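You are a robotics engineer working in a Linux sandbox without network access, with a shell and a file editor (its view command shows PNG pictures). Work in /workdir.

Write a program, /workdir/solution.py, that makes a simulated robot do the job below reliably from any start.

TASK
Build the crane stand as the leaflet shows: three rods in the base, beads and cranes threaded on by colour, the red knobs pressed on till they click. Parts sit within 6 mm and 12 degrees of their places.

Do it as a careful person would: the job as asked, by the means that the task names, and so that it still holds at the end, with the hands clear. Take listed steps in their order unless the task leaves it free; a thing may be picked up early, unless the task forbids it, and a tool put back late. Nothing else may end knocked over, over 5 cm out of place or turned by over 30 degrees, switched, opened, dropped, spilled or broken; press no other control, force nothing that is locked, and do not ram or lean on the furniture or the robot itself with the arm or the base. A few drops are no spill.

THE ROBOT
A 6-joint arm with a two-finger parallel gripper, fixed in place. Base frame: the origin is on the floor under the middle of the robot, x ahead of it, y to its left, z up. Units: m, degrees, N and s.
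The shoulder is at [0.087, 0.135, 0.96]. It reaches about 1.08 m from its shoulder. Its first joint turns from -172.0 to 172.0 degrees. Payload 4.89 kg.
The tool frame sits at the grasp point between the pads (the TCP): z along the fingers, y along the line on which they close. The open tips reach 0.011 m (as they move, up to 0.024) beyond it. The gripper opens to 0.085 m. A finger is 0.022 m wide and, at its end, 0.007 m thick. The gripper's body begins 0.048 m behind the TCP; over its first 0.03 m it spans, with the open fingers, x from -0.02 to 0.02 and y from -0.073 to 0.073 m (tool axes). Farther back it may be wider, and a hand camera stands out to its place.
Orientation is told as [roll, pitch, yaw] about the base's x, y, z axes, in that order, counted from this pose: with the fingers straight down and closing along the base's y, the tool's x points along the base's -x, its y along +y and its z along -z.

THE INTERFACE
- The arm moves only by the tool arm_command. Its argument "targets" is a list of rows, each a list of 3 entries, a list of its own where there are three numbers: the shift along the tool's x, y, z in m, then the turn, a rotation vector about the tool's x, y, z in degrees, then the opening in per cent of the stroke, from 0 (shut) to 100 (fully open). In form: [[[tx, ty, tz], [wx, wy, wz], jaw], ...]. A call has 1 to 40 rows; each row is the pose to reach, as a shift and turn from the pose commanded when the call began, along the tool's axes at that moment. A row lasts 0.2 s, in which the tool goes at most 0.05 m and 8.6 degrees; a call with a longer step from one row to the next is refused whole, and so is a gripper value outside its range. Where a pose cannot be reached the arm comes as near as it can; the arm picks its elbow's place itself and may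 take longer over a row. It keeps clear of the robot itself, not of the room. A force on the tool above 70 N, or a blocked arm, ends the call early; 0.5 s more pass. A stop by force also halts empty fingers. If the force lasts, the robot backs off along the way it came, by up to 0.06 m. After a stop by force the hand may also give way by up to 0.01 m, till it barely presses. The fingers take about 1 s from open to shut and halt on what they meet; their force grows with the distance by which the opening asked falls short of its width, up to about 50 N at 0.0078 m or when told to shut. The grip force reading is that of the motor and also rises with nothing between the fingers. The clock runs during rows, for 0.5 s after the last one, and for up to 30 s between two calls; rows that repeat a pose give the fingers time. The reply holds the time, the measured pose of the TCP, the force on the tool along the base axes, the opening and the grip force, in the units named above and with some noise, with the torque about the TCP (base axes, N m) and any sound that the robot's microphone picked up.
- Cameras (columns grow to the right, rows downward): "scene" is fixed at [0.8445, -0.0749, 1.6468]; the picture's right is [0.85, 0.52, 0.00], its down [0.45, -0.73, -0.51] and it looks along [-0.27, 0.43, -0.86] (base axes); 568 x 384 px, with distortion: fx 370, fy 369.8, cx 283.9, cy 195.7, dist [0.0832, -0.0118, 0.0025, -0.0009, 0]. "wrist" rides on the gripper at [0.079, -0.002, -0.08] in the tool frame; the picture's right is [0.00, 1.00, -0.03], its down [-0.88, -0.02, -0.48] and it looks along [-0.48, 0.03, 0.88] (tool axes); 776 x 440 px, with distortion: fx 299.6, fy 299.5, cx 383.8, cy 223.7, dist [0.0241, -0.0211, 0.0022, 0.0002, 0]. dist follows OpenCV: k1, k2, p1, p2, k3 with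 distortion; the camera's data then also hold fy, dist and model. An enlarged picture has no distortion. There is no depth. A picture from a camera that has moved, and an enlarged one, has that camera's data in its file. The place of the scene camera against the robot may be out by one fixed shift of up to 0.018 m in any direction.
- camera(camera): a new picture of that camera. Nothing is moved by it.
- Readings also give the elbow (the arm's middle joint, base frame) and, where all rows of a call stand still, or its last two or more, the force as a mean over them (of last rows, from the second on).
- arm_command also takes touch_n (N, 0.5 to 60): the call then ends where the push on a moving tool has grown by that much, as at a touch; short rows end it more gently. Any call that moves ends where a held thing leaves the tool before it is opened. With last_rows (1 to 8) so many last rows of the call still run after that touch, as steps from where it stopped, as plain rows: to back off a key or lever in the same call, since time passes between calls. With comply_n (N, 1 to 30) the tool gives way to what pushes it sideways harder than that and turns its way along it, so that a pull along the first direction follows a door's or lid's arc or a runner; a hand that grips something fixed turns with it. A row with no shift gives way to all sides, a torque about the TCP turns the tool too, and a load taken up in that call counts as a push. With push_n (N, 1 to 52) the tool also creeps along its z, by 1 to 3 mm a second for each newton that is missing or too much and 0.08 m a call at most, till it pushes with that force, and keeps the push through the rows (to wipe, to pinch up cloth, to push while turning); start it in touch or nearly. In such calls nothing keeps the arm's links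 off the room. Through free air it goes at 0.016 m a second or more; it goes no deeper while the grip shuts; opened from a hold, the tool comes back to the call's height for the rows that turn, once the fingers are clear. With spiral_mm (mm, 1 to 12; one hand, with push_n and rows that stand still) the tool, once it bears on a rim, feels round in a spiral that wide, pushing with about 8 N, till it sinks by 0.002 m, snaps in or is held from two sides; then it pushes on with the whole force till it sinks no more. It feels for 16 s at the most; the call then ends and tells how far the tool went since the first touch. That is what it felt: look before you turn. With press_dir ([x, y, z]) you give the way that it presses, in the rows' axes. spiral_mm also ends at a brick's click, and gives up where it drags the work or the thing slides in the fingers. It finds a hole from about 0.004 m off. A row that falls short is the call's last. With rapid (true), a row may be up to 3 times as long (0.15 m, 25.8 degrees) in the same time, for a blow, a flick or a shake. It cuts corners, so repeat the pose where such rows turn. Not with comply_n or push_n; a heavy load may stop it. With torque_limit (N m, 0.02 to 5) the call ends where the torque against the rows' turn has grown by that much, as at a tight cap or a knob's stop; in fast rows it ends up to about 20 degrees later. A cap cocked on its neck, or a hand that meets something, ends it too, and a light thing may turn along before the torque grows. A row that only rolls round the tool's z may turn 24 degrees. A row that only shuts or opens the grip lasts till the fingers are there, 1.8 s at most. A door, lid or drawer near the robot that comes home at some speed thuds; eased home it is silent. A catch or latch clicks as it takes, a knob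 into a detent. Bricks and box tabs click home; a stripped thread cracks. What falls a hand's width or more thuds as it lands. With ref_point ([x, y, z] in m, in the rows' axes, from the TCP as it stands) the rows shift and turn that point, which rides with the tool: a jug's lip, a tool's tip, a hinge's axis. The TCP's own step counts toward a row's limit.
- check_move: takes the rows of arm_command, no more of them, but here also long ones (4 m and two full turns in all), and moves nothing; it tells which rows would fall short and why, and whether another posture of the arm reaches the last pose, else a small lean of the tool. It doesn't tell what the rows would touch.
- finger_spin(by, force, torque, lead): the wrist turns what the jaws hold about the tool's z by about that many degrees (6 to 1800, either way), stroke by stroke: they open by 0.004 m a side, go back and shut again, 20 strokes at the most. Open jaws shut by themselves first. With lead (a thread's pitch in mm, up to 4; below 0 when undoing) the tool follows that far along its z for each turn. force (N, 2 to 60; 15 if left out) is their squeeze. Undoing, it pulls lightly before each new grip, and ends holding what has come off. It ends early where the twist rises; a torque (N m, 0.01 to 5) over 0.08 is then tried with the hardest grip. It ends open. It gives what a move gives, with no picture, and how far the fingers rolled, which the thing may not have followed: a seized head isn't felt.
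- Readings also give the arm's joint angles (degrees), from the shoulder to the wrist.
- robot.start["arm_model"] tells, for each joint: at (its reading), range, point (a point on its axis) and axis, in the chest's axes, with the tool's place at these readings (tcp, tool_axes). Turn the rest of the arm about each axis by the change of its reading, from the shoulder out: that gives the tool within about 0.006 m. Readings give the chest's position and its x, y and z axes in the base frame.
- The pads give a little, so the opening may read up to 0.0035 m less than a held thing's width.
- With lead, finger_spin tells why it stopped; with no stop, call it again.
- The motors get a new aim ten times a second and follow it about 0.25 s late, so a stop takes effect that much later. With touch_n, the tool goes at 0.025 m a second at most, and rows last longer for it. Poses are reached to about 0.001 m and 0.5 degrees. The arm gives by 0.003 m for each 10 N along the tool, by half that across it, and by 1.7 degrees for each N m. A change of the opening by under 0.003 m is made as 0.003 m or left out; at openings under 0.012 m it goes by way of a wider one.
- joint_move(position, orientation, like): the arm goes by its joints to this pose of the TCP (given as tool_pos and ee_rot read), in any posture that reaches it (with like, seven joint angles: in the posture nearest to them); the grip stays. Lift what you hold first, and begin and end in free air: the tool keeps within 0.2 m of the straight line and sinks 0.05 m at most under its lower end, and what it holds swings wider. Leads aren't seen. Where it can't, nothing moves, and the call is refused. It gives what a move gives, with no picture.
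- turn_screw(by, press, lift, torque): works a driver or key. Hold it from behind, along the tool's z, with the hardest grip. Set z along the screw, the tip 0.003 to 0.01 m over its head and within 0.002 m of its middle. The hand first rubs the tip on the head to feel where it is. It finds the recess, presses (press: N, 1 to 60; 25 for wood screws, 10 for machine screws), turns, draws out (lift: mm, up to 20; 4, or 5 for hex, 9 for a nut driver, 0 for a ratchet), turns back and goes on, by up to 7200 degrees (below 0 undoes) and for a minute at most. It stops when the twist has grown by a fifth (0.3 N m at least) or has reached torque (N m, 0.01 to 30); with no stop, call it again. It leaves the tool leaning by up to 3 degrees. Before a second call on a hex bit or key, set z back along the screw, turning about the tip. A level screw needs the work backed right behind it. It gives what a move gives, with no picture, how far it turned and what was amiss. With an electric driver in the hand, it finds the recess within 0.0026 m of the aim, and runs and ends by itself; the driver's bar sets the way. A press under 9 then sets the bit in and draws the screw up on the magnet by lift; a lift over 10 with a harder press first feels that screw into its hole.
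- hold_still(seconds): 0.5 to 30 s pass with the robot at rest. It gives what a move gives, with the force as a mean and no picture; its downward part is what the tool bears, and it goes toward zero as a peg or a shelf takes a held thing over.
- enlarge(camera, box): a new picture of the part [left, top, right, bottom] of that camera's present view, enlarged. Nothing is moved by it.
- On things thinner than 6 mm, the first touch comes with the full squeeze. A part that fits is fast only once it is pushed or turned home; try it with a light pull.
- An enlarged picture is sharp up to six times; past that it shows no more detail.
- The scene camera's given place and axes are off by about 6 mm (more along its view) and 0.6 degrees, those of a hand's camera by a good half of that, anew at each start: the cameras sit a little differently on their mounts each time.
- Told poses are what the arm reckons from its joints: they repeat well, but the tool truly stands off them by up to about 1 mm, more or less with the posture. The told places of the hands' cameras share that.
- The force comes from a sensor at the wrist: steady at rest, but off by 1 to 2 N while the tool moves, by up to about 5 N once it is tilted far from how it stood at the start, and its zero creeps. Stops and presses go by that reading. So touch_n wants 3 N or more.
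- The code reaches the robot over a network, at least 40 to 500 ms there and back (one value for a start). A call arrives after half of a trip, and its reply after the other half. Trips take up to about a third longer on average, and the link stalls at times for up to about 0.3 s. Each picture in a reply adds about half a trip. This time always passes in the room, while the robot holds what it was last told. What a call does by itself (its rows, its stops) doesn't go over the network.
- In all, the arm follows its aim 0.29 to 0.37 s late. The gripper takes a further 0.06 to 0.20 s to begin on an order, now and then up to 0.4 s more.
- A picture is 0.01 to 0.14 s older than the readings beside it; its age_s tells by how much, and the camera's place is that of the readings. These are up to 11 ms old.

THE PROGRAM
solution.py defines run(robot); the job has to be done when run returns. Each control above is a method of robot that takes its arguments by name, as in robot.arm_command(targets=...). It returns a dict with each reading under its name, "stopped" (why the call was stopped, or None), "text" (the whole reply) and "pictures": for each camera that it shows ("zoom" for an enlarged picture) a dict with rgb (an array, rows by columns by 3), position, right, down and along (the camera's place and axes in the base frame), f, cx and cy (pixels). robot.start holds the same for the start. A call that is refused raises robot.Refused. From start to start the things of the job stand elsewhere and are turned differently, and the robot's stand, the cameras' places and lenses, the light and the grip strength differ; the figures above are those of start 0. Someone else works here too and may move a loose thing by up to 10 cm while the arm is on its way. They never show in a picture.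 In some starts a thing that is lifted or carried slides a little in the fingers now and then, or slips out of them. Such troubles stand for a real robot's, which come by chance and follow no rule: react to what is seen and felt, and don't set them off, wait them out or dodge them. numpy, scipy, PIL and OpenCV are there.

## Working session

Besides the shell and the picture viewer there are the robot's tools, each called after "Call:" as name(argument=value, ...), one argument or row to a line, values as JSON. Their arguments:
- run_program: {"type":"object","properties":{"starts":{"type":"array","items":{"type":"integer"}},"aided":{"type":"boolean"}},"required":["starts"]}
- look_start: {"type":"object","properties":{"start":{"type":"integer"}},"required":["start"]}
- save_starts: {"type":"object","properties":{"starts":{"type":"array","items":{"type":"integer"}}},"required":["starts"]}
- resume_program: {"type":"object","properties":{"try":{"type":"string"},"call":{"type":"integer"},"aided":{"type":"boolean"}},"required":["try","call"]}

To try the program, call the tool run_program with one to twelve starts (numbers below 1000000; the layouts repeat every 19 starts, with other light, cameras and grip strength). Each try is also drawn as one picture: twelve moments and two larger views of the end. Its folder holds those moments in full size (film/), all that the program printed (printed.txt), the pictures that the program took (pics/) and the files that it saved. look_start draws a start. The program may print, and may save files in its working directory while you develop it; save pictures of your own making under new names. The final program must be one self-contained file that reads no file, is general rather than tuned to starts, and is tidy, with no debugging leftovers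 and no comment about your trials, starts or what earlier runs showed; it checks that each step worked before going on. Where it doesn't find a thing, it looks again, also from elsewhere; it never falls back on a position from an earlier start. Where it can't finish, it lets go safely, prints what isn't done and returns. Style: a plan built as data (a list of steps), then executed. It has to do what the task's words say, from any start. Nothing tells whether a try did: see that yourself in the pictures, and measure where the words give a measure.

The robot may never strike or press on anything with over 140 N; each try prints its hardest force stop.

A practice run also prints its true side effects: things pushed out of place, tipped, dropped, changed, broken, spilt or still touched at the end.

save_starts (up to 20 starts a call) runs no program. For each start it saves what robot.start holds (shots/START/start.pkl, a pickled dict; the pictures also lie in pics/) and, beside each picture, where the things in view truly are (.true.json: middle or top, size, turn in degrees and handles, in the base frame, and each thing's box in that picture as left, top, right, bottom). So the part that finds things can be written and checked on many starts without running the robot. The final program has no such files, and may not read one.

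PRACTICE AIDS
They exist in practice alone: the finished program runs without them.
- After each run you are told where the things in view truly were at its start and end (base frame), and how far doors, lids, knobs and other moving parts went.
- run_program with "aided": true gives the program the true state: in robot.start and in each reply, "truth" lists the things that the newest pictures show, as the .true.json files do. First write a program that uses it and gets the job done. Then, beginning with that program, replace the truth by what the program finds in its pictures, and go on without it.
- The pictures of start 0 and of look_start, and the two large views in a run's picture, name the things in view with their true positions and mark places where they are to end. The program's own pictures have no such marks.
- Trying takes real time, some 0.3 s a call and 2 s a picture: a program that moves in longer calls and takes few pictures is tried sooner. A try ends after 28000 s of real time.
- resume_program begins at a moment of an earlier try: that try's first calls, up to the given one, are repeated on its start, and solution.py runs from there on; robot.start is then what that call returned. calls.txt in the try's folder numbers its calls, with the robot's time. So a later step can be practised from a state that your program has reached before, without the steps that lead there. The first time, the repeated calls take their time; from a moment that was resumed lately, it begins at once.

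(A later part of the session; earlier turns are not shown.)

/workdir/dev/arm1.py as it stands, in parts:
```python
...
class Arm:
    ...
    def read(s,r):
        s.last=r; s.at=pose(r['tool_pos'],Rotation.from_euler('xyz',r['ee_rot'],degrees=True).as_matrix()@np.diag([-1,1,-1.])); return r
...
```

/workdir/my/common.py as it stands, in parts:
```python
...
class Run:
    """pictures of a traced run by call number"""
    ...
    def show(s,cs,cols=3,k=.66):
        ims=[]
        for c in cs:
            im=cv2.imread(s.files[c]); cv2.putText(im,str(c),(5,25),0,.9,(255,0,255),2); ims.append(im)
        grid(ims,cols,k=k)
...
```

```bash
cd /workdir && cat src/j_job.py dev/trace.py; cat my/common.py
```

```text
# ---------------------------------------------------------------- the job

TOUCH_N, LEAST_PRESS_N, MOST_PRESS_N = 5.0, 12.0, 62.0
STRAIGHT_ENOUGH = 5.0
ATTEMPTS = 8
POST_NAMES = ("left", "middle", "right")
# Where a part is tried that does not go on at once (mm, along and across the pads), look by look.
FEELERS = ([(0, 0)], [(0, 0), (2.5, 0), (-2.5, 0)], [(0, 0), (0, 2.5), (0, -2.5), (4, 0), (-4, 0)])


@dataclass(frozen=True)
class Step:
    action: str
    part: str
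    post: int = None

    def __str__(self):
        where = "" if self.post is None else f" ({POST_NAMES[self.post]})"
        return f"{self.action} the {self.part}{where}"


def make_plan(colours):
    """The leaflet's steps: rods, beads, lower cranes, beads, upper cranes, knobs."""
    def layer(parts):
        return [Step("put", part, post) for post, part in enumerate(parts)]

    cranes, straighten = [f"{colour} crane" for colour in colours], Step("straighten", "cranes")
    knobs = [Step(action, "knob", post) for post in range(3) for action in ("put", "press")]
    return [*layer(["rod"] * 3), *layer(["bead"] * 3), *layer(cranes[:3]), *layer(["bead"] * 3),
            straighten, *layer(cranes[3:]), *knobs, straighten]


class Builder:
    """Carries out the steps of the plan."""

    def __init__(self, pilot):
        self.pilot, self.bench, self.arm = pilot, pilot.bench, pilot.arm
        self.scout, self.planner = Scout(pilot), Planner(pilot)
        self.load = self.taken_from = None
        self.attempt = self.clicks_before = 0
        self.doubts = []

    def do(self, step):
        action = {"put": self.put, "press": self.press, "straighten": self.straighten}[step.action]
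        for self.attempt in range(ATTEMPTS):
            try:
                return action(step)
            except Setback as setback:
                print(f"{step}: {setback}")
        raise CannotFinish(f"gave up on: {step}")

    def put(self, step):
        sort, post = self.bench.sorts[step.part], step.post
        try:
            if self.load is None:
                self.take(self.approach(sort, post))
            views = self.insert(post).views[:1]
            self.let_go(self.bench.entry(post)[2])
        except Slipped:
            self.load, views = None, []
            if norm((self.arm.at[:3, 3] - self.bench.entry(post))[:2]) > 0.04:
                self.scout.search_for([sort], self.arm.at[:3, 3], 4)
                raise
        self.confirm(sort, post, views)

    def choose(self, sort, post):
        """The grasp of the handiest part of this sort; one that has fallen comes first."""
        scout = self.scout

        def grasps_of(sure):
            return [grasp for part in scout.known(sort)
                    if part.sure == sure and (grasp := self.planner.grasp(part, post))]

        grasps = grasps_of(sure=True)
        if not grasps:
            scout.search_for([sort], self.arm.at[:3, 3], 18)
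            grasps = grasps_of(sure=True) or grasps_of(sure=False)
        if not scout.known(sort):
            raise CannotFinish(f"no {sort.name} is to be seen")
        if not grasps:
            scout.search(scout.known(sort)[0].middle)
            raise Setback("the hand cannot get at it")
        return min(grasps, key=lambda grasp: (grasp.part.upright or self.attempt > 3, grasp.cost))

    def approach(self, sort, post):
        """Goes to a part, measures it from close by and settles on a grasp."""
        grasp = self.choose(sort, post)
        part = grasp.part
        for _ in range(2):
            self.arm.set_gap(grasp.opening)
            field = CLOSE_FIELD[sort.kind] if part.upright else max(0.125, 1.7 * sort.length)
            pictures = self.scout.pictures_from(grasp.views, focus(part), field)
            fit = measure_part(part, pictures, self.bench.screens())
            if fit is None and part.sure and self.scout.was_lost(part):
                break
            if fit is None:
                self.lose_sight_of(part)
            part.place, planned = fit.place, grasp.hand
            grasp = self.planner.grasp(part, post)
            if grasp is None:
                raise Setback("the hand cannot get at it")
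            if norm(turn_vector(planned[:3, :3].T @ grasp.hand[:3, :3])) < 35:
                break
        return grasp

    def lose_sight_of(self, part):
        self.bench.loose.remove(part)
        self.scout.lost.append(part)
        self.scout.search_for([part.sort], part.middle, 3)
        raise Setback("it is not where it was seen")

    def take(self, grasp):
        arm, part, sort = self.arm, grasp.part, grasp.part.sort
        arm.set_gap(grasp.opening)
        self.pilot.go(grasp.above)
        nearly = shifted(grasp.hand, 4 * MM * UP)
        if arm.follow(straight(arm.aim, nearly, 4 * MM) + straight(nearly, grasp.hand, 1.4 * MM),
                      touch_n=TOUCH_N):
            if (arm.at - grasp.hand)[2, 3] > 2.5 * MM:
                self.planner.blocked.append(grasp.hand)
                arm.fly(straight(arm.aim, grasp.above, 0.01))
                raise Setback("the fingers met something")
            arm.fly([shifted(arm.aim, 0.5 * MM * UP)])
        arm.set_gap(sort.width - self.bench.mm(GRIPS[sort.kind][2]))
        if not arm.opening + 0.6 * MM < arm.gap < sort.width + 1.5 * MM:
            arm.set_gap(grasp.opening)
            arm.fly(straight(arm.aim, grasp.above, 0.01))
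            self.lose_sight_of(part)
        self.bench.loose.remove(part)
        self.load, self.taken_from = Part(sort, pinched(inverse(arm.at) @ grasp.place)), grasp
        freed = shifted(arm.aim, 0.018 * (part.place[:3, 2] if part.upright else UP))
        lifted = shifted(freed, (0.04 if sort.kind == "crane" else 0.025) * UP)
        arm.fly(straight(arm.aim, freed, 5 * MM) + straight(freed, lifted, 0.01))

    def stance(self, post):
        stance = self.planner.stance(self.load, post)
        if stance is None:
            self.put_back()
            raise Setback("it cannot be brought there in this grip")
        return stance

    def insert(self, post):
        """Brings the held part down into its hole or onto its rod."""
        bench, scout, kind = self.bench, self.scout, self.load.sort.kind
        for feelers in FEELERS[:1] + FEELERS:
            target = bench.entry(post) - (0 if kind == "rod" else 0.012) * UP
            pictures = scout.pictures_from(self.stance(post).views, target,
                                           0.11 if kind == "knob" else 0.06, self.load)
            self.check_grip()
            if not scout.sight_post(post, pictures):
                scout.find_base_again(self.load)
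                continue
            scout.sight_load(self.load)
            stance, self.clicks_before = self.stance(post), self.arm.clicks
            if any(self.lower(stance, post, feeler) for feeler in feelers):
                return stance
        self.put_back()
        raise Setback("it would not go on")

    def check_grip(self):
        if self.arm.gap < self.arm.opening + 0.5 * MM:
            raise Slipped("it is no longer in the fingers")

    def lower(self, stance, post, feeler):
        """Whether the part went down as far as it should."""
        arm, bench, sort = self.arm, self.bench, self.load.sort
        entry, seat = bench.entry(post), bench.seat(sort, post)
        depth = (entry - seat)[2] - stance.drop
        last = depth + (1.5 if sort.kind in ("rod", "knob") else -0.5) * MM
        across = stance.hand[:3, 1]
        aside = np.dot(feeler, [np.cross(across, UP), across]) * MM

        def hand_at(sunk):
            return shifted(stance.hand, entry + aside + sunk * (unit(seat - entry) if sunk > 0 else -UP))

        self.pilot.go(hand_at(-HOVER), self.load)
        marks = [-HOVER, -4 * MM, 4 * MM, max(last - 4 * MM, 5 * MM), last]
        arm.follow([hand for a, b, step in zip(marks, marks[1:], (4, 1.5, 5, 1.5))
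                    for hand in straight(hand_at(a), hand_at(b), step * MM)], touch_n=TOUCH_N)
        self.check_grip()
        sunk = entry[2] - (arm.at @ self.load.place)[2, 3]
        if sunk > min(depth - 3.5 * MM, 12 * MM):
            return True
        arm.fly(straight(arm.aim, hand_at(-HOVER), 6 * MM))
        return False

    def let_go(self, height):
        """Opens the fingers and lifts them to above the part and above a height."""
        arm, load = self.arm, self.load
        height = max(height, apply(arm.at @ load.place, load.sort.skin)[:, 2].max())
        self.load = None
        arm.set_gap(load.sort.width + 8 * MM)
        rise = height + HOVER + 6 * MM - apply(arm.aim, finger_reach(load.sort.width) * UP)[2]
        arm.fly(arm.kinematics.glide(arm.aim, shifted(arm.aim, rise * UP), 0.012))

    def put_back(self):
        """Sets the held part down where it was taken from, or else on what is below it."""
        grasp, arm = self.taken_from, self.arm
        try:
            self.pilot.go(shifted(grasp.hand, 0.045 * UP), self.load)
            self.bench.loose.append(grasp.part)
        except Setback as setback:
            print(f"putting back the {grasp.part.sort.name}: {setback}")
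        with suppress(Slipped):
            arm.follow(straight(arm.aim, shifted(arm.aim, (grasp.hand - arm.aim)[2, 3] * UP), 2 * MM),
                       touch_n=TOUCH_N)
        self.let_go(self.bench.table)

    def confirm(self, sort, post, views):
        """Checks that the part sits in its place: from close by, else from the front."""
        bench, scout = self.bench, self.scout
        part = Part(sort, pose(bench.seat(sort, post), bench.base[:3, :3]))
        if (scout.sees_in_place(part, scout.pictures_from(views, focus(part), CLOSE_FIELD[sort.kind]))
                or any(scout.sees_in_place(part, scout.view_posts([post], sides, elevation)[0])
                       for sides, elevation in (((-20, 20), 45), ((40, -40), 30)))):
            bench.stacks[post].append(part)
            return
        scout.search_for([sort], part.middle, 3)
        raise Setback("it is not seen in its place")

    def press(self, step):
        """Pushes the knob down with the shut fingertips until it has clicked."""
        arm, hand = self.arm, self.planner.press(self.bench.stacks[step.post][-1])
        if hand is None:
            raise CannotFinish("the hand cannot get at the knob")
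        arm.set_gap(0)
        self.pilot.go(shifted(hand, HOVER * UP))
        arm.follow(straight(arm.aim, shifted(hand, 3 * MM * UP), 4 * MM))
        unloaded, push = arm.force[2], 0.0
        while (push < (LEAST_PRESS_N if arm.clicks > self.clicks_before else MOST_PRESS_N)
               and (hand - arm.at)[2, 3] < 9 * MM):
            goal = shifted(arm.aim, (hand - arm.at)[:3, 3] * (0.8, 0.8, 0) - 2.5 * MM * UP)
            if arm.follow(straight(arm.aim, goal, 1.3 * MM) + [goal] * 2):
                break
            push = abs(arm.force[2] - unloaded)
        arm.follow(straight(arm.aim, hand, 3 * MM))
        arm.fly(straight(arm.aim, shifted(hand, 0.03 * UP), 8 * MM))
        if arm.clicks > self.clicks_before:
            return
        if push < LEAST_PRESS_N:
            self.scout.find_base_again()
        if push < MOST_PRESS_N or self.attempt == 0:
            raise Setback("no click was heard")
        self.doubts.append(f"no click was heard from the {POST_NAMES[step.post]} knob")

    def straighten(self, step):
        """Pushes round every crane that has turned on its rod, until all are seen straight."""
        for _ in range(8):
            turns = self.scout.sight_cranes(elevation=(40, 50, 30)[self.attempt % 3])
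            crane = max(turns, key=lambda crane: abs(turns[crane]))
            if abs(turns[crane]) < STRAIGHT_ENOUGH:
                return
            poses = self.planner.stroke(crane, turns[crane])
            if poses is None:
                raise Setback(f"the hand cannot get at the {crane.sort.name}")
            self.arm.set_gap(0)
            self.pilot.go(poses[0])
            if self.arm.follow(poses, touch_n=TOUCH_N):
                self.arm.back_off()
        raise Setback(f"the {step.part} are still askew")


def run(robot):
    arm = Arm(robot)
    eye = Eye(robot, arm)
    builder, to_do = None, ["everything"]
    try:
        bench, overview = survey(arm, eye, robot.start["pictures"]["scene"])
        builder = Builder(Pilot(arm, eye, bench))
        to_do = make_plan(builder.scout.read_colours())
        builder.scout.take_stock(overview)
        while to_do:
            builder.do(to_do[0])
            to_do.pop(0)
        print(", but ".join(["The crane stand is built"] + builder.doubts) + ".")
    except (CannotFinish, Setback, robot.Refused) as trouble:
        print(f"Stopped: {trouble}. Not done: {'; '.join(map(str, to_do))}.")
        if builder and builder.load:
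            builder.put_back()
        arm.back_off()


# ======== dev tracing
import time as _time, pickle as _pickle, traceback as _tb
np.set_printoptions(precision=2, suppress=True, linewidth=200)
_T0=_time.time(); _N=[0]; _LOG=[]; _PICS=[]; _STATE={}
import builtins as _b
_F=[]
def _say(*a):
    if not _F: _F.append(open('trace.txt','w'))
    _b.print('[%d %.0fs]'%(_N[0],_time.process_time()),*a,flush=True,file=_F[0])
def print(t):
    _say('>>',t)
    if t.startswith(('The','Stopped','Trace')): _b.print(t[-400:] if t.startswith('Trace') else t[:110])
def _d(A,B): return '%s %s'%((A-B)[:3,3]*1000,turn_vector(A[:3,:3]@B[:3,:3].T))
def _fit(f): return 'None' if f is None else 'score %.2f/%.2f at %s lean %.1f yaw %.1f'%(f.score,f.worst,f.place[:3,3]*1000,angle_between(f.place[:3,2],UP),bearing(f.place[:3,0]))
def _overlay(name,shape,place,pictures):
    ims=[]
    for p in pictures:
        im=p.rgb[:,:,::-1].copy(); m=Match(shape,p); m.lay(place)
        for q in m.pixels: cv2.circle(im,tuple(np.round(q*16).astype(int)),14,(255,0,255),-1,cv2.LINE_AA,4)
        ims.append(im)
    if ims: cv2.imwrite('ov_%03d_%s.jpg'%(_N[0],name.replace(' ','_')),np.hstack([i[:440] for i in ims]),[1,88])
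def _hook(owner,name,after):
    old=owner[name] if isinstance(owner,dict) else getattr(owner,name)
    def new(*a,**k):
        g=after(*a,**k); next(g); r=old(*a,**k)
        try: g.send(r)
        except StopIteration: pass
        return r
    owner.__setitem__(name,new) if isinstance(owner,dict) else setattr(owner,name,new)
def _h(owner,name): return lambda f:_hook(owner,name,f)
@_h(globals(),'fit_pads')
def _(p):
    f=yield; _say('pads',_fit(f),turn_vector(f.place[:3,:3]))
@_h(globals(),'find_base')
def _(p,*a):
    f=yield; _say('base',_fit(f),f and f.scale)
@_h(globals(),'measure_part')
def _(part,pictures,*a):
    f=yield; _say('  measure',part.sort.name,_fit(f),'moved',f and (Part(part.sort,f.place).middle-part.middle)*1000)
    _overlay('m_'+part.sort.name,part.sort.shape,f.place if f else part.place,pictures)
@_h(globals(),'measure_shape')
def _(shape,hue,guess,pictures,reach):
    f=yield; _say('    shape',_fit(f),'moved',(f.place-guess)[:3,3]*1000); _overlay('shape',shape,f.place,pictures)
@_h(Scout,'fit_in_place')
def _(s,part,pictures,*a):
    old=part.place; r=yield; f=r or _STATE['fit']; _say('  inplace',part.sort.name,r is not None,'%.2f/%.2f'%(f.score,f.worst),_d(f.place,old)); _overlay('in_'+part.sort.name,part.sort.shape,f.place,pictures)
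@_h(Eye,'take')
def _(s,*a):
    p=yield; _PICS[:]=[p]
@_h(globals(),'refine')
def _(*a,**k):
    _STATE['fit']=yield; _STATE.setdefault('all',[]).append(_STATE['fit'])
@_h(globals(),'fit_in_hand')
def _(load,pictures):
    _STATE['all']=[]; r=yield; F=_STATE['all'][1::2]; b=max(F[1:],key=lambda f:f.evidence)
    _say('  load','SLID' if r is b.place else 'kept' if r is F[0].place else 'NONE',load.sort.name,'%.2f'%F[0].score,_d(F[0].place,load.place),'| %.2f'%b.score,_d(b.place,load.place)); _overlay('load',load.sort.shape,r,pictures)
@_h(Planner,'stroke')
def _(s,crane,angle):
    r=yield; _say('  stroke',crane.sort.name,'%.1f'%angle,r and (len(r),s.kinematics.solve(r[8])[0][0].round()))
@_h(Scout,'read_colours')
def _(s):
    _say('colours',(yield))
@_h(Scout,'register')
def _(s,pictures,centre,*a):
    yield; _say('register',centre,' '.join('%s%d%s'%(k[:3],len(s.known(v)),'*'*sum(not p.upright for p in s.known(v))+'?'*sum(not p.sure for p in s.known(v) if k!='peg')) for k,v in s.bench.sorts.items()))
    ims=[]
    for p in pictures[:3]:
        im=p.rgb[:440,:,::-1].copy()
        for part in s.bench.loose:
            m=Match(part.sort.shape,p); m.lay(part.place,120)
            for q in m.pixels: im[min(int(q[1]+.5),439),int(q[0]+.5)]=(255,0,255)
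        ims.append(im)
    cv2.imwrite('ov_%03d_reg.jpg'%_N[0],np.hstack(ims),[1,92])
@_h(Builder,'do')
def _(s,step):
    _say('STEP',step); yield
@_h(Builder,'take')
def _(s,g):
    _say('  take cost %.0f tilt %.0f open %.1f q'%(g.cost,angle_between(g.hand[:3,2],-UP),g.opening*1000),s.arm.kinematics.solve(g.hand)[0][0].round()); yield
    _say('  taken gap %.2f width %.2f'%(s.arm.gap*1000,g.part.sort.width*1000),'offcentre %.2f'%(1000*apply(inverse(g.hand),focus(g.part))[1]))
@_h(Builder,'lower')
def _(s,st,post,*a):
    r=yield; _say('  lower',r,a[0],'drop %.1f'%(st.drop*1000),'vs seat',((s.arm.at@s.load.place)[:3,3]-s.bench.seat(s.load.sort,post))*1000,'F',s.arm.force,'q',s.arm.kinematics.solve(s.arm.at)[0][0].round())
class _Robot:
    def __init__(s,r): s.r=r; s.start=r.start; s.Refused=r.Refused
    def __getattr__(s,name):
        def call(**k):
            _N[0]+=1; r=getattr(s.r,name)(**k)
            e={a:b for a,b in r.items() if a not in('pictures','text')}
            e['pictures']={c:{a:b for a,b in p.items() if a!='rgb'} for c,p in r.get('pictures',{}).items()}
            _LOG.append((name,k,e))
            if r.get('stopped') or r.get('heard'): _say('    !',(r.get('stopped') or '')[:70],r.get('heard'),np.array(r.get('force')),np.array(r.get('tool_pos'))*1000)
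            return r
        return call
_run=run
def run(robot):
    try: _run(_Robot(robot))
    except Exception: print(_tb.format_exc())
    _say('END real %.0f s'%(_time.time()-_T0),_LOG[-1][2].get('clock'))
    if type(robot).__name__!='Replay': _pickle.dump((robot.start,_LOG),open('calls.pkl','wb'))
import glob,pickle,json,time,sys
_src=''.join(open(f).read() for f in sorted(glob.glob('/workdir/src/*.py')))
open('/tmp/allsrc.py','w').write(_src)
exec(compile(_src,'/tmp/allsrc.py','exec'))
np.set_printoptions(precision=2,suppress=True,linewidth=160)
def told(w): return pose(w['position'],Rotation.from_matrix(np.array([w['right'],w['down'],w['along']]).T).as_matrix())
def load(run):
    D=pickle.load(open(run+'/log.pkl','rb')); L=D['log'] if isinstance(D,dict) else D
    L=[l for l in L if not l.get('scene')]
    for l in L:
        if 'at' not in l: l['at']=pose(l['p'],l['R'])
    Ms=np.array([inverse(l['at'])@told(l['pic']) for l in L])
    mount=pose(Ms[:,:3,3].mean(0),Rotation.from_matrix(Ms[:,:3,:3]).mean().as_matrix())
    return L,mount
def mk(l,mount,true):
    hand=told(l['pic'])@inverse(mount); return Picture(l['pic'],hand@true,hand,l['gap'])
def draw(m,place,im=None,col=(0,0,255),k=1):
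    if im is None: im=cv2.resize(m.picture.rgb[:,:,::-1],None,fx=k,fy=k,interpolation=cv2.INTER_CUBIC)
    m.lay(place)
    for p,n,r in zip(m.pixels,m.normals,m.rim):
        cv2.circle(im,tuple(np.round(((p+.5)*k-.5)*16).astype(int)),12,col if r else (255,0,255),-1,cv2.LINE_AA,4)
    return im
def grid(ims,cols,out='/workdir/my/m.png',k=1):
    ims=[cv2.resize(i,None,fx=k,fy=k,interpolation=cv2.INTER_AREA) for i in ims]
    H=max(i.shape[0] for i in ims);W=max(i.shape[1] for i in ims)
    M=np.zeros(((len(ims)+cols-1)//cols*H,cols*W,3),np.uint8)
    for j,im in enumerate(ims): M[j//cols*H:j//cols*H+im.shape[0],j%cols*W:j%cols*W+im.shape[1]]=im if im.ndim==3 else im[...,None]
    cv2.imwrite(out,M)
def truth(n): return json.load(open(f'/workdir/shots/{n%19}/pics/000_scene.true.json'))['things']
import os
def calibrated(run):
    L,mount=load(run); N={l['name']:l for l in L}
    f='/tmp/cal_'+run.strip('/').split('_')[-1]+'.pkl'
    if not os.path.exists(f):
        P=[Picture(N[n]['pic'],mount,np.eye(4),N[n]['gap'] if N[n]['gap']>0.002 else -0.0013) for n in(('pads_open','pads_shut') if 'pads_open' in N else ('open','f20'))]
        pl=fit_pads(P).place
        pickle.dump((inverse(pl)@mount,colour_cast(P[0],pl)),open(f,'wb'))
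    true,cast=pickle.load(open(f,'rb'))
    def mk(l):
        hand=told(l['pic'])@inverse(mount); return Picture(l['pic'],hand@true,hand,l['gap'],cast)
    return lambda *names:[mk(l) for l in L if l['name'] in names or (names[0].endswith('*') and l['name'].startswith(names[0][:-1]))]

class Run:
    """pictures of a traced run by call number"""
    def __init__(s,run):
        s.dir=run if '/' in run else glob.glob('/workdir/runs/'+run+'*')[0]
        s.start,s.L=pickle.load(open(s.dir+'/calls.pkl','rb'))
        files=[f for f in sorted(glob.glob(s.dir+'/pics/*.png'),key=lambda f:int(os.path.basename(f).split('_')[0])) if not os.path.basename(f).startswith('000_')]
        s.calls=[i+1 for i,(n,k,e) in enumerate(s.L) if e['pictures']]
        s.files=dict(zip(s.calls,files)); s.state={}
        class R: pass
        r=R(); r.start=s.start; arm=Arm(r); s.eye=Eye(r,arm); s.arm=arm
        for i,(n,k,e) in enumerate(s.L):
            if 'tool_pos' in e: arm.note(e)
            s.state[i+1]=(arm.at,arm.gap)
        Ms=np.array([inverse(s.state[c][0])@told(s.shot(c,False)) for c in s.calls])
        s.told=pose(Ms[:,:3,3].mean(0),Rotation.from_matrix(Ms[:,:3,:3]).mean().as_matrix())
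        first=[c for c in s.calls if s.L[c-1][0]=='camera'][0]
        cal=[c for c in s.calls if c<first][-2:]
        P=[Picture(s.shot(c),s.eye.told_mounts[0],pose(),s.state[c][1]) for c in cal]
        pl=fit_pads(P).place; s.mount=inverse(pl)@s.eye.told_mounts[0]; s.cast=colour_cast(P[-1],pl)
        s.eye.mount,s.eye.cast=s.mount,s.cast
    def shot(s,c,rgb=True):
        d=dict(list(s.L[c-1][2]['pictures'].values())[0])
        if rgb: d['rgb']=cv2.imread(s.files[c])[:,:,::-1].copy()
        return d
    def __call__(s,*cs):
        out=[]
        for c in cs:
            d=s.shot(c); hand=told(d)@inverse(s.told); out.append(Picture(d,hand@s.mount,hand,s.state[c][1],s.cast))
        return out
    def before(s,c,n): return [k for k in s.calls if k<=c][-n:]
    def show(s,cs,cols=3,k=.66):
        ims=[]
        for c in cs:
            im=cv2.imread(s.files[c]); cv2.putText(im,str(c),(5,25),0,.9,(255,0,255),2); ims.append(im)
        grid(ims,cols,k=k)
def mock(n):
    """pilot on the true layout n (leaflet placed as in a surveyed layout)"""
    S=pickle.load(open('/tmp/surv.pkl','rb')); st=pickle.load(open(f'/workdir/shots/{n}/start.pkl','rb'))
    class R: start=st
    arm=Arm(R); eye=Eye(R,arm); T=truth(n); tb=[t for t in T if 'base' in t['name']][0]
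    base=pose([*tb['centre'][:2],tb['foot_top_z'][1]])@turn(UP,tb['yaw'])
    if base[:3,1]@base[:3,3]<0: base=base@turn(UP,180)
    b0,_,_,l0=S.get(n,S[0])
    if b0[:3,0]@l0[:3,0]<0: b0=b0@turn(UP,180)
    bench=Bench(base,tb['size'][0]/.3,l0 if n in S else base@inverse(b0)@l0)
    bench.extent=np.vstack([bench.extent]+[t['centre'] for t in T])
    return Pilot(arm,eye,bench),T
def build(bench,upto=6):
    for post in range(3):
        for nm in ['rod','bead','red crane','bead','blue crane','knob'][:upto]:
            s=bench.sorts[nm]; bench.stacks[post].append(Part(s,pose(bench.seat(s,post),bench.base[:3,:3])))
def truth_of(n):
    d=f'/workdir/shots/{n}/pics/'; T=json.load(open(d+'000_scene.true.json'))['things']
    for t in json.load(open(d+'000_wrist.true.json'))['things']:
        if not any(t['name']==u['name'] and norm(np.subtract(t['centre'],u['centre']))<.004 for u in T): T.append(t)
    return T
def bench_of(R):
    """bench as surveyed in a traced run (cached)"""
    f='/tmp/bench_'+os.path.basename(R.dir)+'.pkl'
    if not os.path.exists(f):
        cs=[c for c in R.calls if R.L[c-1][0]=='camera'][:6]; P=R(*cs)
        centre=R.arm.kinematics.hub*(1,1,0)+0.72*unit((P[2].eye-R.arm.kinematics.hub)*(1,1,0))
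        centre[2]=rough_level(P[:-1],centre)+11*MM; b=find_base(P[:-1],centre,0.45)
        l=find_leaflet(P,b.place[2,3]-BASE_SIZE[2]*MM)
        l=read_leaflet(R([c for c in R.calls if c>cs[-1]][0])[0],l,b.place[2,3]-BASE_SIZE[2]*MM)[0]
        pickle.dump((b.place@turn(UP,0 if b.place[:3,0]@l[:3,0]>0 else 180),b.scale,l),open(f,'wb'))
    return Bench(*pickle.load(open(f,'rb')))
def registers(R):
    """(call, centre) of the searches of a traced run"""
    import re
    f=R.dir+'/trace.txt'
    return [(int(m[1]),np.array(m[2].split(),float)) for m in re.finditer(r'\[(\d+) \d+s\] register \[(.*?)\]',open(f).read())]
```

```bash
cd /workdir && ls runs | tail -30 | tr '\n' ' '; echo; sed -n 1,60p runs/017_start18/trace.txt | cut -c1-220; cat my/calls.py
```

```text
011_start4 011_start6 011_start7 011_start9 012_start0 013_start0 014_start1 014_start10 014_start11 014_start15 014_start17 014_start18 014_start23 014_start26 014_start3 014_start35 014_start5 014_start8 017_start1004 017_start1006 017_start1011 017_start1014 017_start1015 017_start1017 017_start1018 017_start1019 017_start18 017_start26 017_start3 017_start35 
[5 1s] pads score 0.87/0.83 at [0.68 1.17 0.27] lean 0.2 yaw 0.2 [-0.19  0.14  0.19]
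[17 3s] base score 0.95/0.83 at [691.75 450.   767.05] lean 0.0 yaw 92.0 0.9894115767087077
[19 5s] colours ['red', 'yellow', 'green', 'blue', 'orange', 'purple']
[19 24s] register [0.69 0.45 0.75] rod0 bea6 kno3 rin3 peg0 red1 ora1 yel1 gre1* blu1 pur1
[25 38s] register [0.87 0.21 0.75] rod3 bea6 kno3 rin3 peg7 red1 ora1 yel1 gre1* blu1 pur1
[25 38s] STEP put the rod (left)
[30 39s]     shape score 0.85/0.84 at [921.52 334.4  887.5 ] lean 0.1 yaw -0.0 moved [0.1  0.08 0.76]
[30 39s]   measure rod score 0.85/0.84 at [921.83 334.28 748.98] lean 0.1 yaw -0.0 moved [0.41 1.3  0.75]
[30 39s]   take cost 9 tilt 10 open 13.6 q [ 13.  64.  33. 107.  90.  -2.]
[34 39s]   taken gap 3.60 width 3.56 offcentre 0.00
[38 39s]     shape score 0.69/0.67 at [687.55 562.68 766.97] lean 0.0 yaw -0.0 moved [-0.37  2.13 -0.09]
[40 40s]   load kept rod 0.91 [ 0.65 -0.08 -0.12] [ 0.03  0.33 -0.01] | 0.91 [-2.94 -0.39  9.46] [ 0.16 -1.55 -0.03]
[42 40s]   lower True (0, 0) drop 0.0 vs seat [-0.13 -0.39  0.91] F [-0.4 -0.2  4. ] q [ 33.  49.  61. 121.  91.   3.]
[46 40s]     shape score 0.93/0.93 at [688.02 562.44 886.69] lean 0.1 yaw -88.0 moved [ 0.47 -0.24  0.  ]
[46 40s] STEP put the rod (middle)
[51 41s]     shape score 0.86/0.86 at [955.41 307.01 887.18] lean 0.3 yaw -0.0 moved [-0.11 -0.07  0.44]
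[51 41s]   measure rod score 0.86/0.86 at [955.36 306.35 748.66] lean 0.3 yaw -0.0 moved [1.09 1.29 0.43]
[51 41s]   take cost 18 tilt 20 open 13.6 q [ 10.  62.  41. 123.  89.  -4.]
[55 41s]   taken gap 3.60 width 3.56 offcentre 0.00
[59 42s]     shape score 0.65/0.64 at [691.69 451.83 766.29] lean 0.1 yaw -0.0 moved [ 0.32 -0.3  -0.68]
[61 42s]   load kept rod 0.74 [-0.32  0.01  0.12] [-0.01 -0.17  0.  ] | 0.82 [-7.12 -0.63 12.42] [ 0.27 -3.81 -0.11]
[63 42s]     ! stopped in row 13: the force on the tool changed by as much as was ask None [0.6 0.4 1.5] [689.  450.3 887.2]
[64 42s]   lower False (0, 0) drop 0.0 vs seat [-0.03 -0.5  32.86] F [ 0.5 -0.3  0.4] q [ 25.  36.  85. 141.  88.  -5.]
[68 43s]     shape score 0.66/0.65 at [691.45 451.58 767.24] lean 0.2 yaw -0.0 moved [-0.24 -0.26  0.95]
[70 43s]   load kept rod 0.80 [-4.56 -0.27  1.56] [ 0.14 -2.4  -0.05] | 0.85 [ 4.53 -0.08  7.26] [ 0.06  2.37 -0.02]
[72 43s]     ! stopped in row 4: the force on the tool changed by as much as was aske None [ 0.6 -0.2  1.5] [688.9 450.3 906.3]
[73 43s]   lower False (0, 0) drop 0.0 vs seat [-0.2  -0.15 32.49] F [0.4 0.2 0.1] q [ 25.  36.  83. 137.  89.  -4.]
[77 43s]     shape score 0.66/0.65 at [691.75 451.76 766.36] lean 0.1 yaw -0.0 moved [ 0.3   0.18 -0.89]
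[79 44s]   load kept rod 0.77 [ 2.57  0.39 -0.86] [-0.39  1.35  0.13] | 0.85 [5.29 0.31 8.23] [-0.46  2.7   0.14]
[81 44s]     ! stopped in row 12: the force on the tool changed by as much as was ask None [ 1.5 -0.1  1.7] [689.3 451.4 887.5]
[82 44s]   lower False (0, 0) drop 0.0 vs seat [-0.91  1.45 32.65] F [0.6 0.1 0.2] q [ 25.  36.  84. 139.  88.  -5.]
[84 44s]     ! stopped in row 12: the force on the tool changed by as much as was ask None [ 0.3 -0.8  1.4] [690.2 451.9 887.4]
[85 44s]   lower False (2.5, 0) drop 0.0 vs seat [ 1.3   2.65 32.64] F [0.2 0.  0.2] q [ 25.  36.  84. 139.  88.  -5.]
[87 44s]     ! stopped in row 4: the force on the tool changed by as much as was aske None [0.4 0.3 1.5] [687.5 449.8 906.2]
[88 44s]   lower False (-2.5, 0) drop 0.0 vs seat [-2.16 -0.36 32.66] F [ 0.4 -0.3  0.5] q [ 25.  36.  85. 140.  89.  -4.]
[92 44s]     shape score 0.65/0.64 at [691.39 451.53 767.75] lean 0.1 yaw -0.0 moved [-0.36 -0.23  1.4 ]
[94 45s]   load kept rod 0.79 [ 0.38 -0.31 -0.14] [ 0.24  0.2  -0.08] | 0.89 [ 6.16 -0.27  7.88] [ 0.26  3.09 -0.09]
[96 45s]     ! stopped in row 13: the force on the tool changed by as much as was ask None [ 0.4 -0.3  2.3] [688.6 450.8 887.2]
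[97 45s]   lower False (0, 0) drop 0.0 vs seat [-0.63  0.01 32.66] F [0.7 0.2 0.2] q [ 25.  36.  84. 139.  88.  -5.]
[99 45s]     ! stopped in row 5: the force on the tool changed by as much as was aske None [ 0.3 -0.1  1.3] [687.8 452.5 906.3]
[100 45s]   lower False (0, 2.5) drop 0.0 vs seat [-0.86  2.74 32.48] F [0.2 0.2 0.5] q [ 25.  36.  85. 140.  88.  -4.]
[102 45s]     ! stopped in row 13: the force on the tool changed by as much as was ask None [0.3 0.7 1.6] [689.6 448.8 887.3]
[103 45s]   lower False (0, -2.5) drop 0.0 vs seat [ 2.22 -3.56 32.89] F [0.6 0.3 0.7] q [ 25.  36.  84. 139.  89.  -5.]
[105 45s]     ! stopped in row 4: the force on the tool changed by as much as was aske None [ 0.7 -0.4  1.5] [692.1 451.8 906.1]
[106 45s]   lower False (4, 0) drop 0.0 vs seat [ 3.45  3.28 32.48] F [0.4 0.  0.2] q [ 25.  36.  84. 139.  88.  -5.]
[108 45s]     ! stopped in row 4: the force on the tool changed by as much as was aske None [0.6 0.3 1.6] [685.1 448.5 906.3]
[109 45s]   lower False (-4, 0) drop 0.0 vs seat [-3.44 -1.45 32.38] F [0.3 0.1 0.7] q [ 25.  35.  86. 140.  88.  -4.]
[111 45s]     ! stopped in row 21: the force on the tool changed by as much as was ask None [0.6 0.  1.5] [952.4 306.5 889.7]
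[113 45s] >> put the rod (middle): it would not go on
[118 46s]     shape score 0.85/0.84 at [1006.36  219.05  887.53] lean 0.2 yaw -0.0 moved [0.06 0.08 0.79]
[118 46s]   measure rod score 0.85/0.84 at [1006.75  218.93  749.01] lean 0.2 yaw -0.0 moved [2.17 0.9  0.78]
[118 46s]   take cost 18 tilt 20 open 13.6 q [  6.  68.  29. 117.  92.   5.]
[122 46s]   taken gap 3.60 width 3.56 offcentre 0.00
[126 46s]     shape score 0.65/0.65 at [691.33 451.41 768.01] lean 0.3 yaw -0.0 moved [-0.06 -0.13  0.26]
[128 47s]   load kept rod 0.82 [ 1.68  0.03 -0.63] [-0.02  0.89  0.01] | 0.91 [-0.99 -0.36  9.42] [ 0.15 -0.66 -0.06]
[130 47s]   lower True (0, 0) drop 0.0 vs seat [-0.14 -0.39 -0.25] F [ 0.  -0.5  3.9] q [ 25.  38.  88. 146.  88.  -5.]
[134 47s]     shape score 0.92/0.92 at [692.4  450.82 887.73] lean 0.3 yaw -88.0 moved [ 1.06 -0.59  0.  ]
[134 47s] STEP put the rod (right)
[139 47s]   measure rod None moved None
[146 60s] register [0.96 0.31 0.75] rod1* bea6 kno3 rin3 peg7 red1 ora1 yel1 gre1* blu1 pur1
import sys,pickle,glob,numpy as np
np.set_printoptions(precision=1,suppress=True,linewidth=200)
st,L=pickle.load(open(glob.glob('/workdir/runs/'+sys.argv[1])[0]+'/calls.pkl','rb'))
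for c in range(int(sys.argv[2]),min(int(sys.argv[3]),len(L))+1):
    n,k,e=L[c-1]
    if n=='arm_command': print(c,len(k['targets']),{a:b for a,b in k.items() if a!='targets'} or '',np.array(e['tool_pos'])*1000,e['ee_rot'],'F',e['force'],'gap %.1f'%(e['finger_gap']*1000),e['grip_force'],(e['stopped'] or '')[8:48],e.get('heard') or '')
    else: print(c,n,e.get('heard') or '')
```

```bash
cd /workdir && grep -h "load " runs/01[4-7]_*/trace.txt | grep -c . ; grep "load SLID" runs/01[4-7]_*/trace.txt | cut -c1-220; grep "left the tool" runs/01[4-7]_*/trace.txt | cut -c1-200
```

```text
334
runs/014_start1/trace.txt:[242 49s]   load SLID bead 0.32 [-1.1   0.02 -0.04] [-0.04 -3.31  0.  ] | 0.77 [-0.29  0.04 -1.09] [-0.02 -0.75  0.  ]
runs/014_start1/trace.txt:[263 50s]   load SLID bead 0.58 [0.08 0.02 0.01] [-0.03  0.19 -0.  ] | 0.76 [-0.45  0.03  0.79] [-0.02 -0.89  0.  ]
runs/014_start10/trace.txt:[313 51s]   load SLID blue crane 0.44 [ 2.36  0.02 -0.08] [-0.03  4.79 -0.03] | 0.66 [-0.06  0.05  0.87] [-0.05 -0.8   0.09]
runs/014_start11/trace.txt:[219 58s]   load SLID blue crane 0.45 [ 0.96 -0.01 -0.  ] [0.01 1.93 0.08] | 0.62 [ 0.25 -0.    0.14] [ 0.02 -0.56  0.04]
runs/014_start11/trace.txt:[279 63s]   load SLID bead 0.57 [-0.7   0.01  0.37] [-0.  -2.6  0. ] | 0.76 [ 0.08  0.01 -0.84] [-0.01  0.01  0.01]
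runs/014_start11/trace.txt:[358 74s]   load SLID green crane 0.38 [ 1.   -0.01 -0.01] [0.02 2.03 0.14] | 0.58 [0.15 0.02 0.19] [-0.03 -0.92  0.11]
runs/014_start11/trace.txt:[408 77s]   load SLID knob 0.59 [-0.11  0.    0.01] [ 0.01 -0.41 -0.  ] | 0.78 [-0.67  0.    0.92] [ 0.01 -1.77 -0.  ]
runs/014_start15/trace.txt:[172 34s]   load SLID red crane 0.52 [ 0.76  0.08 -0.  ] [-0.12  1.49  0.02] | 0.66 [ 0.45 -0.01 -0.02] [ 0.03 -0.08 -0.01]
runs/014_start15/trace.txt:[213 43s]   load SLID orange crane 0.55 [ 0.17 -0.    0.01] [ 0.01  0.29 -0.19] | 0.74 [ 0.51  0.01 -0.87] [-0.01 -0.26  0.13]
runs/014_start15/trace.txt:[393 56s]   load SLID knob 0.59 [-0.12 -0.    0.01] [ 0.   -0.43  0.  ] | 0.71 [0.34 0.   0.22] [ 0.    0.37 -0.  ]
runs/014_start17/trace.txt:[144 49s]   load SLID bead 0.46 [ 0.4  -0.01  0.01] [ 0.01  1.15 -0.  ] | 0.69 [-0.08 -0.01  0.88] [ 0.03  0.16 -0.  ]
runs/014_start17/trace.txt:[313 71s]   load SLID green crane 0.61 [-0.51 -0.01 -0.  ] [ 0.01 -1.03 -0.09] | 0.75 [ 0.71  0.03 -0.99] [-0.08  0.51 -0.12]
runs/014_start23/trace.txt:[210 49s]   load SLID green crane 0.50 [0.28 0.05 0.01] [-0.08  0.52 -0.16] | 0.69 [ 0.27  0.02 -0.1 ] [ 0.   -0.32 -0.03]
runs/014_start35/trace.txt:[188 39s]   load SLID yellow crane 0.45 [ 1.57 -0.01 -0.02] [ 0.01  3.16 -0.52] | 0.60 [0.52 0.04 0.93] [-0.04  0.58 -0.36]
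runs/014_start5/trace.txt:[366 68s]   load SLID knob 0.49 [-0.7   0.02 -0.02] [-0.03 -2.3   0.  ] | 0.61 [-0.55  0.02 -0.13] [-0.02 -1.12  0.  ]
runs/014_start8/trace.txt:[102 26s]   load SLID bead 0.40 [-0.58 -0.    0.  ] [-0.   -1.86  0.  ] | 0.77 [-0.2  -0.    0.89] [ 0.02 -0.39 -0.  ]
runs/014_start8/trace.txt:[331 51s]   load SLID purple crane 0.43 [ 0.47 -0.08  0.01] [ 0.11  0.92 -0.7 ] | 0.57 [-0.06 -0.02  0.24] [ 0.06 -1.24 -0.41]
runs/014_start8/trace.txt:[351 52s]   load SLID knob 0.59 [-0.18  0.01  0.  ] [-0.   -0.66 -0.  ] | 0.71 [-0.84  0.    0.84] [ 0.  -2.1 -0. ]
runs/017_start1011/trace.txt:[350 89s]   load SLID orange crane 0.51 [0.38 0.08 0.  ] [-0.14  0.74  0.03] | 0.63 [0.18 0.03 0.  ] [-0.05 -0.42 -0.02]
runs/017_start1017/trace.txt:[352 139s]   load SLID blue crane 0.59 [0.59 0.03 0.01] [-0.03  1.12  0.19] | 0.76 [ 0.89  0.01 -0.9 ] [-0.01  0.73  0.22]
runs/017_start1017/trace.txt:[372 141s]   load SLID purple crane 0.51 [ 1.38 -0.02 -0.02] [ 0.03  2.77 -0.22] | 0.64 [ 0.81 -0.03  0.09] [ 0.06  0.91 -0.28]
runs/017_start1018/trace.txt:[175 81s]   load SLID bead 0.51 [ 0.36  0.   -0.48] [-0.    2.77  0.01] | 0.95 [-1.07 -0.01 -0.58] [ 0.01 -7.78 -0.01]
runs/017_start1018/trace.txt:[363 108s]   load SLID green crane 0.47 [ 1.13  0.03 -0.  ] [-0.02  2.3   0.63] | 0.65 [0.62 0.03 0.19] [-0.04  0.43  0.38]
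runs/017_start1019/trace.txt:[168 66s]   load SLID red crane 0.40 [-0.04  0.01  0.01] [-0.05 -0.1  -0.02] | 0.63 [0.13 0.14 0.24] [-0.18 -0.78  0.43]
runs/017_start1019/trace.txt:[344 94s]   load SLID green crane 0.55 [0.05 0.03 0.01] [-0.06  0.07  0.09] | 0.70 [ 0.19  0.08 -0.1 ] [-0.13 -0.24  0.07]
runs/017_start26/trace.txt:[162 55s]   load SLID red crane 0.44 [ 0.88 -0.02 -0.  ] [ 0.04  1.72 -0.05] | 0.59 [ 0.1  -0.01  0.07] [ 0.01 -1.14 -0.06]
runs/017_start26/trace.txt:[202 64s]   load SLID purple crane 0.69 [-0.28  0.03 -0.11] [ 0.01 -0.57 -0.01] | 0.83 [ 0.8  -0.06 -0.77] [ 0.13  1.01 -0.01]
runs/017_start3/trace.txt:[162 58s]   load SLID red crane 0.45 [0.36 0.01 0.  ] [-0.02  0.69  0.28] | 0.63 [ 0.84 -0.05 -0.02] [0.06 0.76 0.01]
runs/017_start3/trace.txt:[182 64s]   load SLID yellow crane 0.48 [ 1.56  0.03 -0.03] [-0.03  3.05  0.32] | 0.66 [ 0.85 -0.03  0.92] [0.01 1.26 0.14]
runs/017_start3/trace.txt:[202 70s]   load SLID orange crane 0.54 [-0.34 -0.02 -0.01] [ 0.03 -0.68 -4.24] | 0.69 [ 0.79  0.01 -1.03] [-0.04  0.69 -4.29]
runs/017_start3/trace.txt:[315 83s]   load SLID purple crane 0.50 [ 1.41 -0.03 -0.03] [ 0.05  2.76 -0.18] | 0.69 [-0.14 -0.02  0.84] [-0.   -0.56 -0.3 ]
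runs/014_start1/trace.txt:[347 60s]     ! stopped in row 12: the held thing left the tool; the commanded pose is thud [ 0.6  0.5 -0.2] [841.8 184.7 910.5]
runs/014_start1/trace.txt:[364 65s]     ! stopped in row 16: the held thing left the tool; the commanded pose is thud [ 0.9 -0.2  0.1] [630.8 256.7 939. ]
runs/014_start17/trace.txt:[123 39s]     ! stopped in row 4: the held thing left the tool; the commanded pose is  None [0.8 0.  0.1] [734.8 342.  789.7]
runs/017_start1014/trace.txt:[77 42s]     ! stopped in row 19: the held thing left the tool; the commanded pose is None [ 0.2 -0.8 -0.1] [637.5 407.1 919.2]
runs/017_start1015/trace.txt:[251 93s]     ! stopped in row 26: the held thing left the tool; the commanded pose is thud [-0.5  0.3 -0.2] [613.5 442.5 946. ]
runs/017_start1018/trace.txt:[34 38s]     ! stopped in row 7: the held thing left the tool; the commanded pose is  None [-0.2  0.6 -0.4] [929.8 343.7 913.7]
runs/017_start1018/trace.txt:[154 63s]     ! stopped in row 6: the held thing left the tool; the commanded pose is  None [0.3 0.8 0.4] [721.1 329.9 854.8]
runs/017_start35/trace.txt:[41 50s]     ! stopped in row 13: the held thing left the tool; the commanded pose is None [ 0.7 -0.4 -0.2] [637.2 403.7 914.4]
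```

```bash
cd /workdir/my && cat ed.py mont.py && python -c "
exec(open('common.py').read())
R=Run('/workdir/runs/017_start18'); R.show([39,40,60,61],2,1.0)"
```

```text
def sub(f,a,b,n=1):
    p='/workdir/'+(f if '/' in f else 'src/'+f); s=open(p).read()
    assert s.count(a)==n,(f,s.count(a),a[:80]); open(p,'w').write(s.replace(a,b))
def between(f,a,z,b):
    p='/workdir/'+(f if '/' in f else 'src/'+f); s=open(p).read()
    assert s.count(a)==1,(f,s.count(a),a[:80]); i=s.index(a); j=s.index(z,i+1) if z else len(s); open(p,'w').write(s[:i]+b+s[j:])
import sys,cv2,numpy as np
# mont.py out cols scale files...
out,cols,sc=sys.argv[1],int(sys.argv[2]),float(sys.argv[3])
ims=[]
for f in sys.argv[4:]:
    im=cv2.imread(f)
    im=cv2.resize(im,None,fx=sc,fy=sc,interpolation=cv2.INTER_CUBIC if sc>1 else cv2.INTER_AREA)
    cv2.putText(im,f.split('/')[-1][:-4][-22:],(4,14),0,0.45,(0,0,255),1)
    ims.append(im)
H=max(i.shape[0] for i in ims);W=max(i.shape[1] for i in ims)
rows=(len(ims)+cols-1)//cols
M=np.zeros((rows*H,cols*W,3),np.uint8)
for k,im in enumerate(ims):
    M[k//cols*H:k//cols*H+im.shape[0],k%cols*W:k%cols*W+im.shape[1]]=im
cv2.imwrite(out,M)
```

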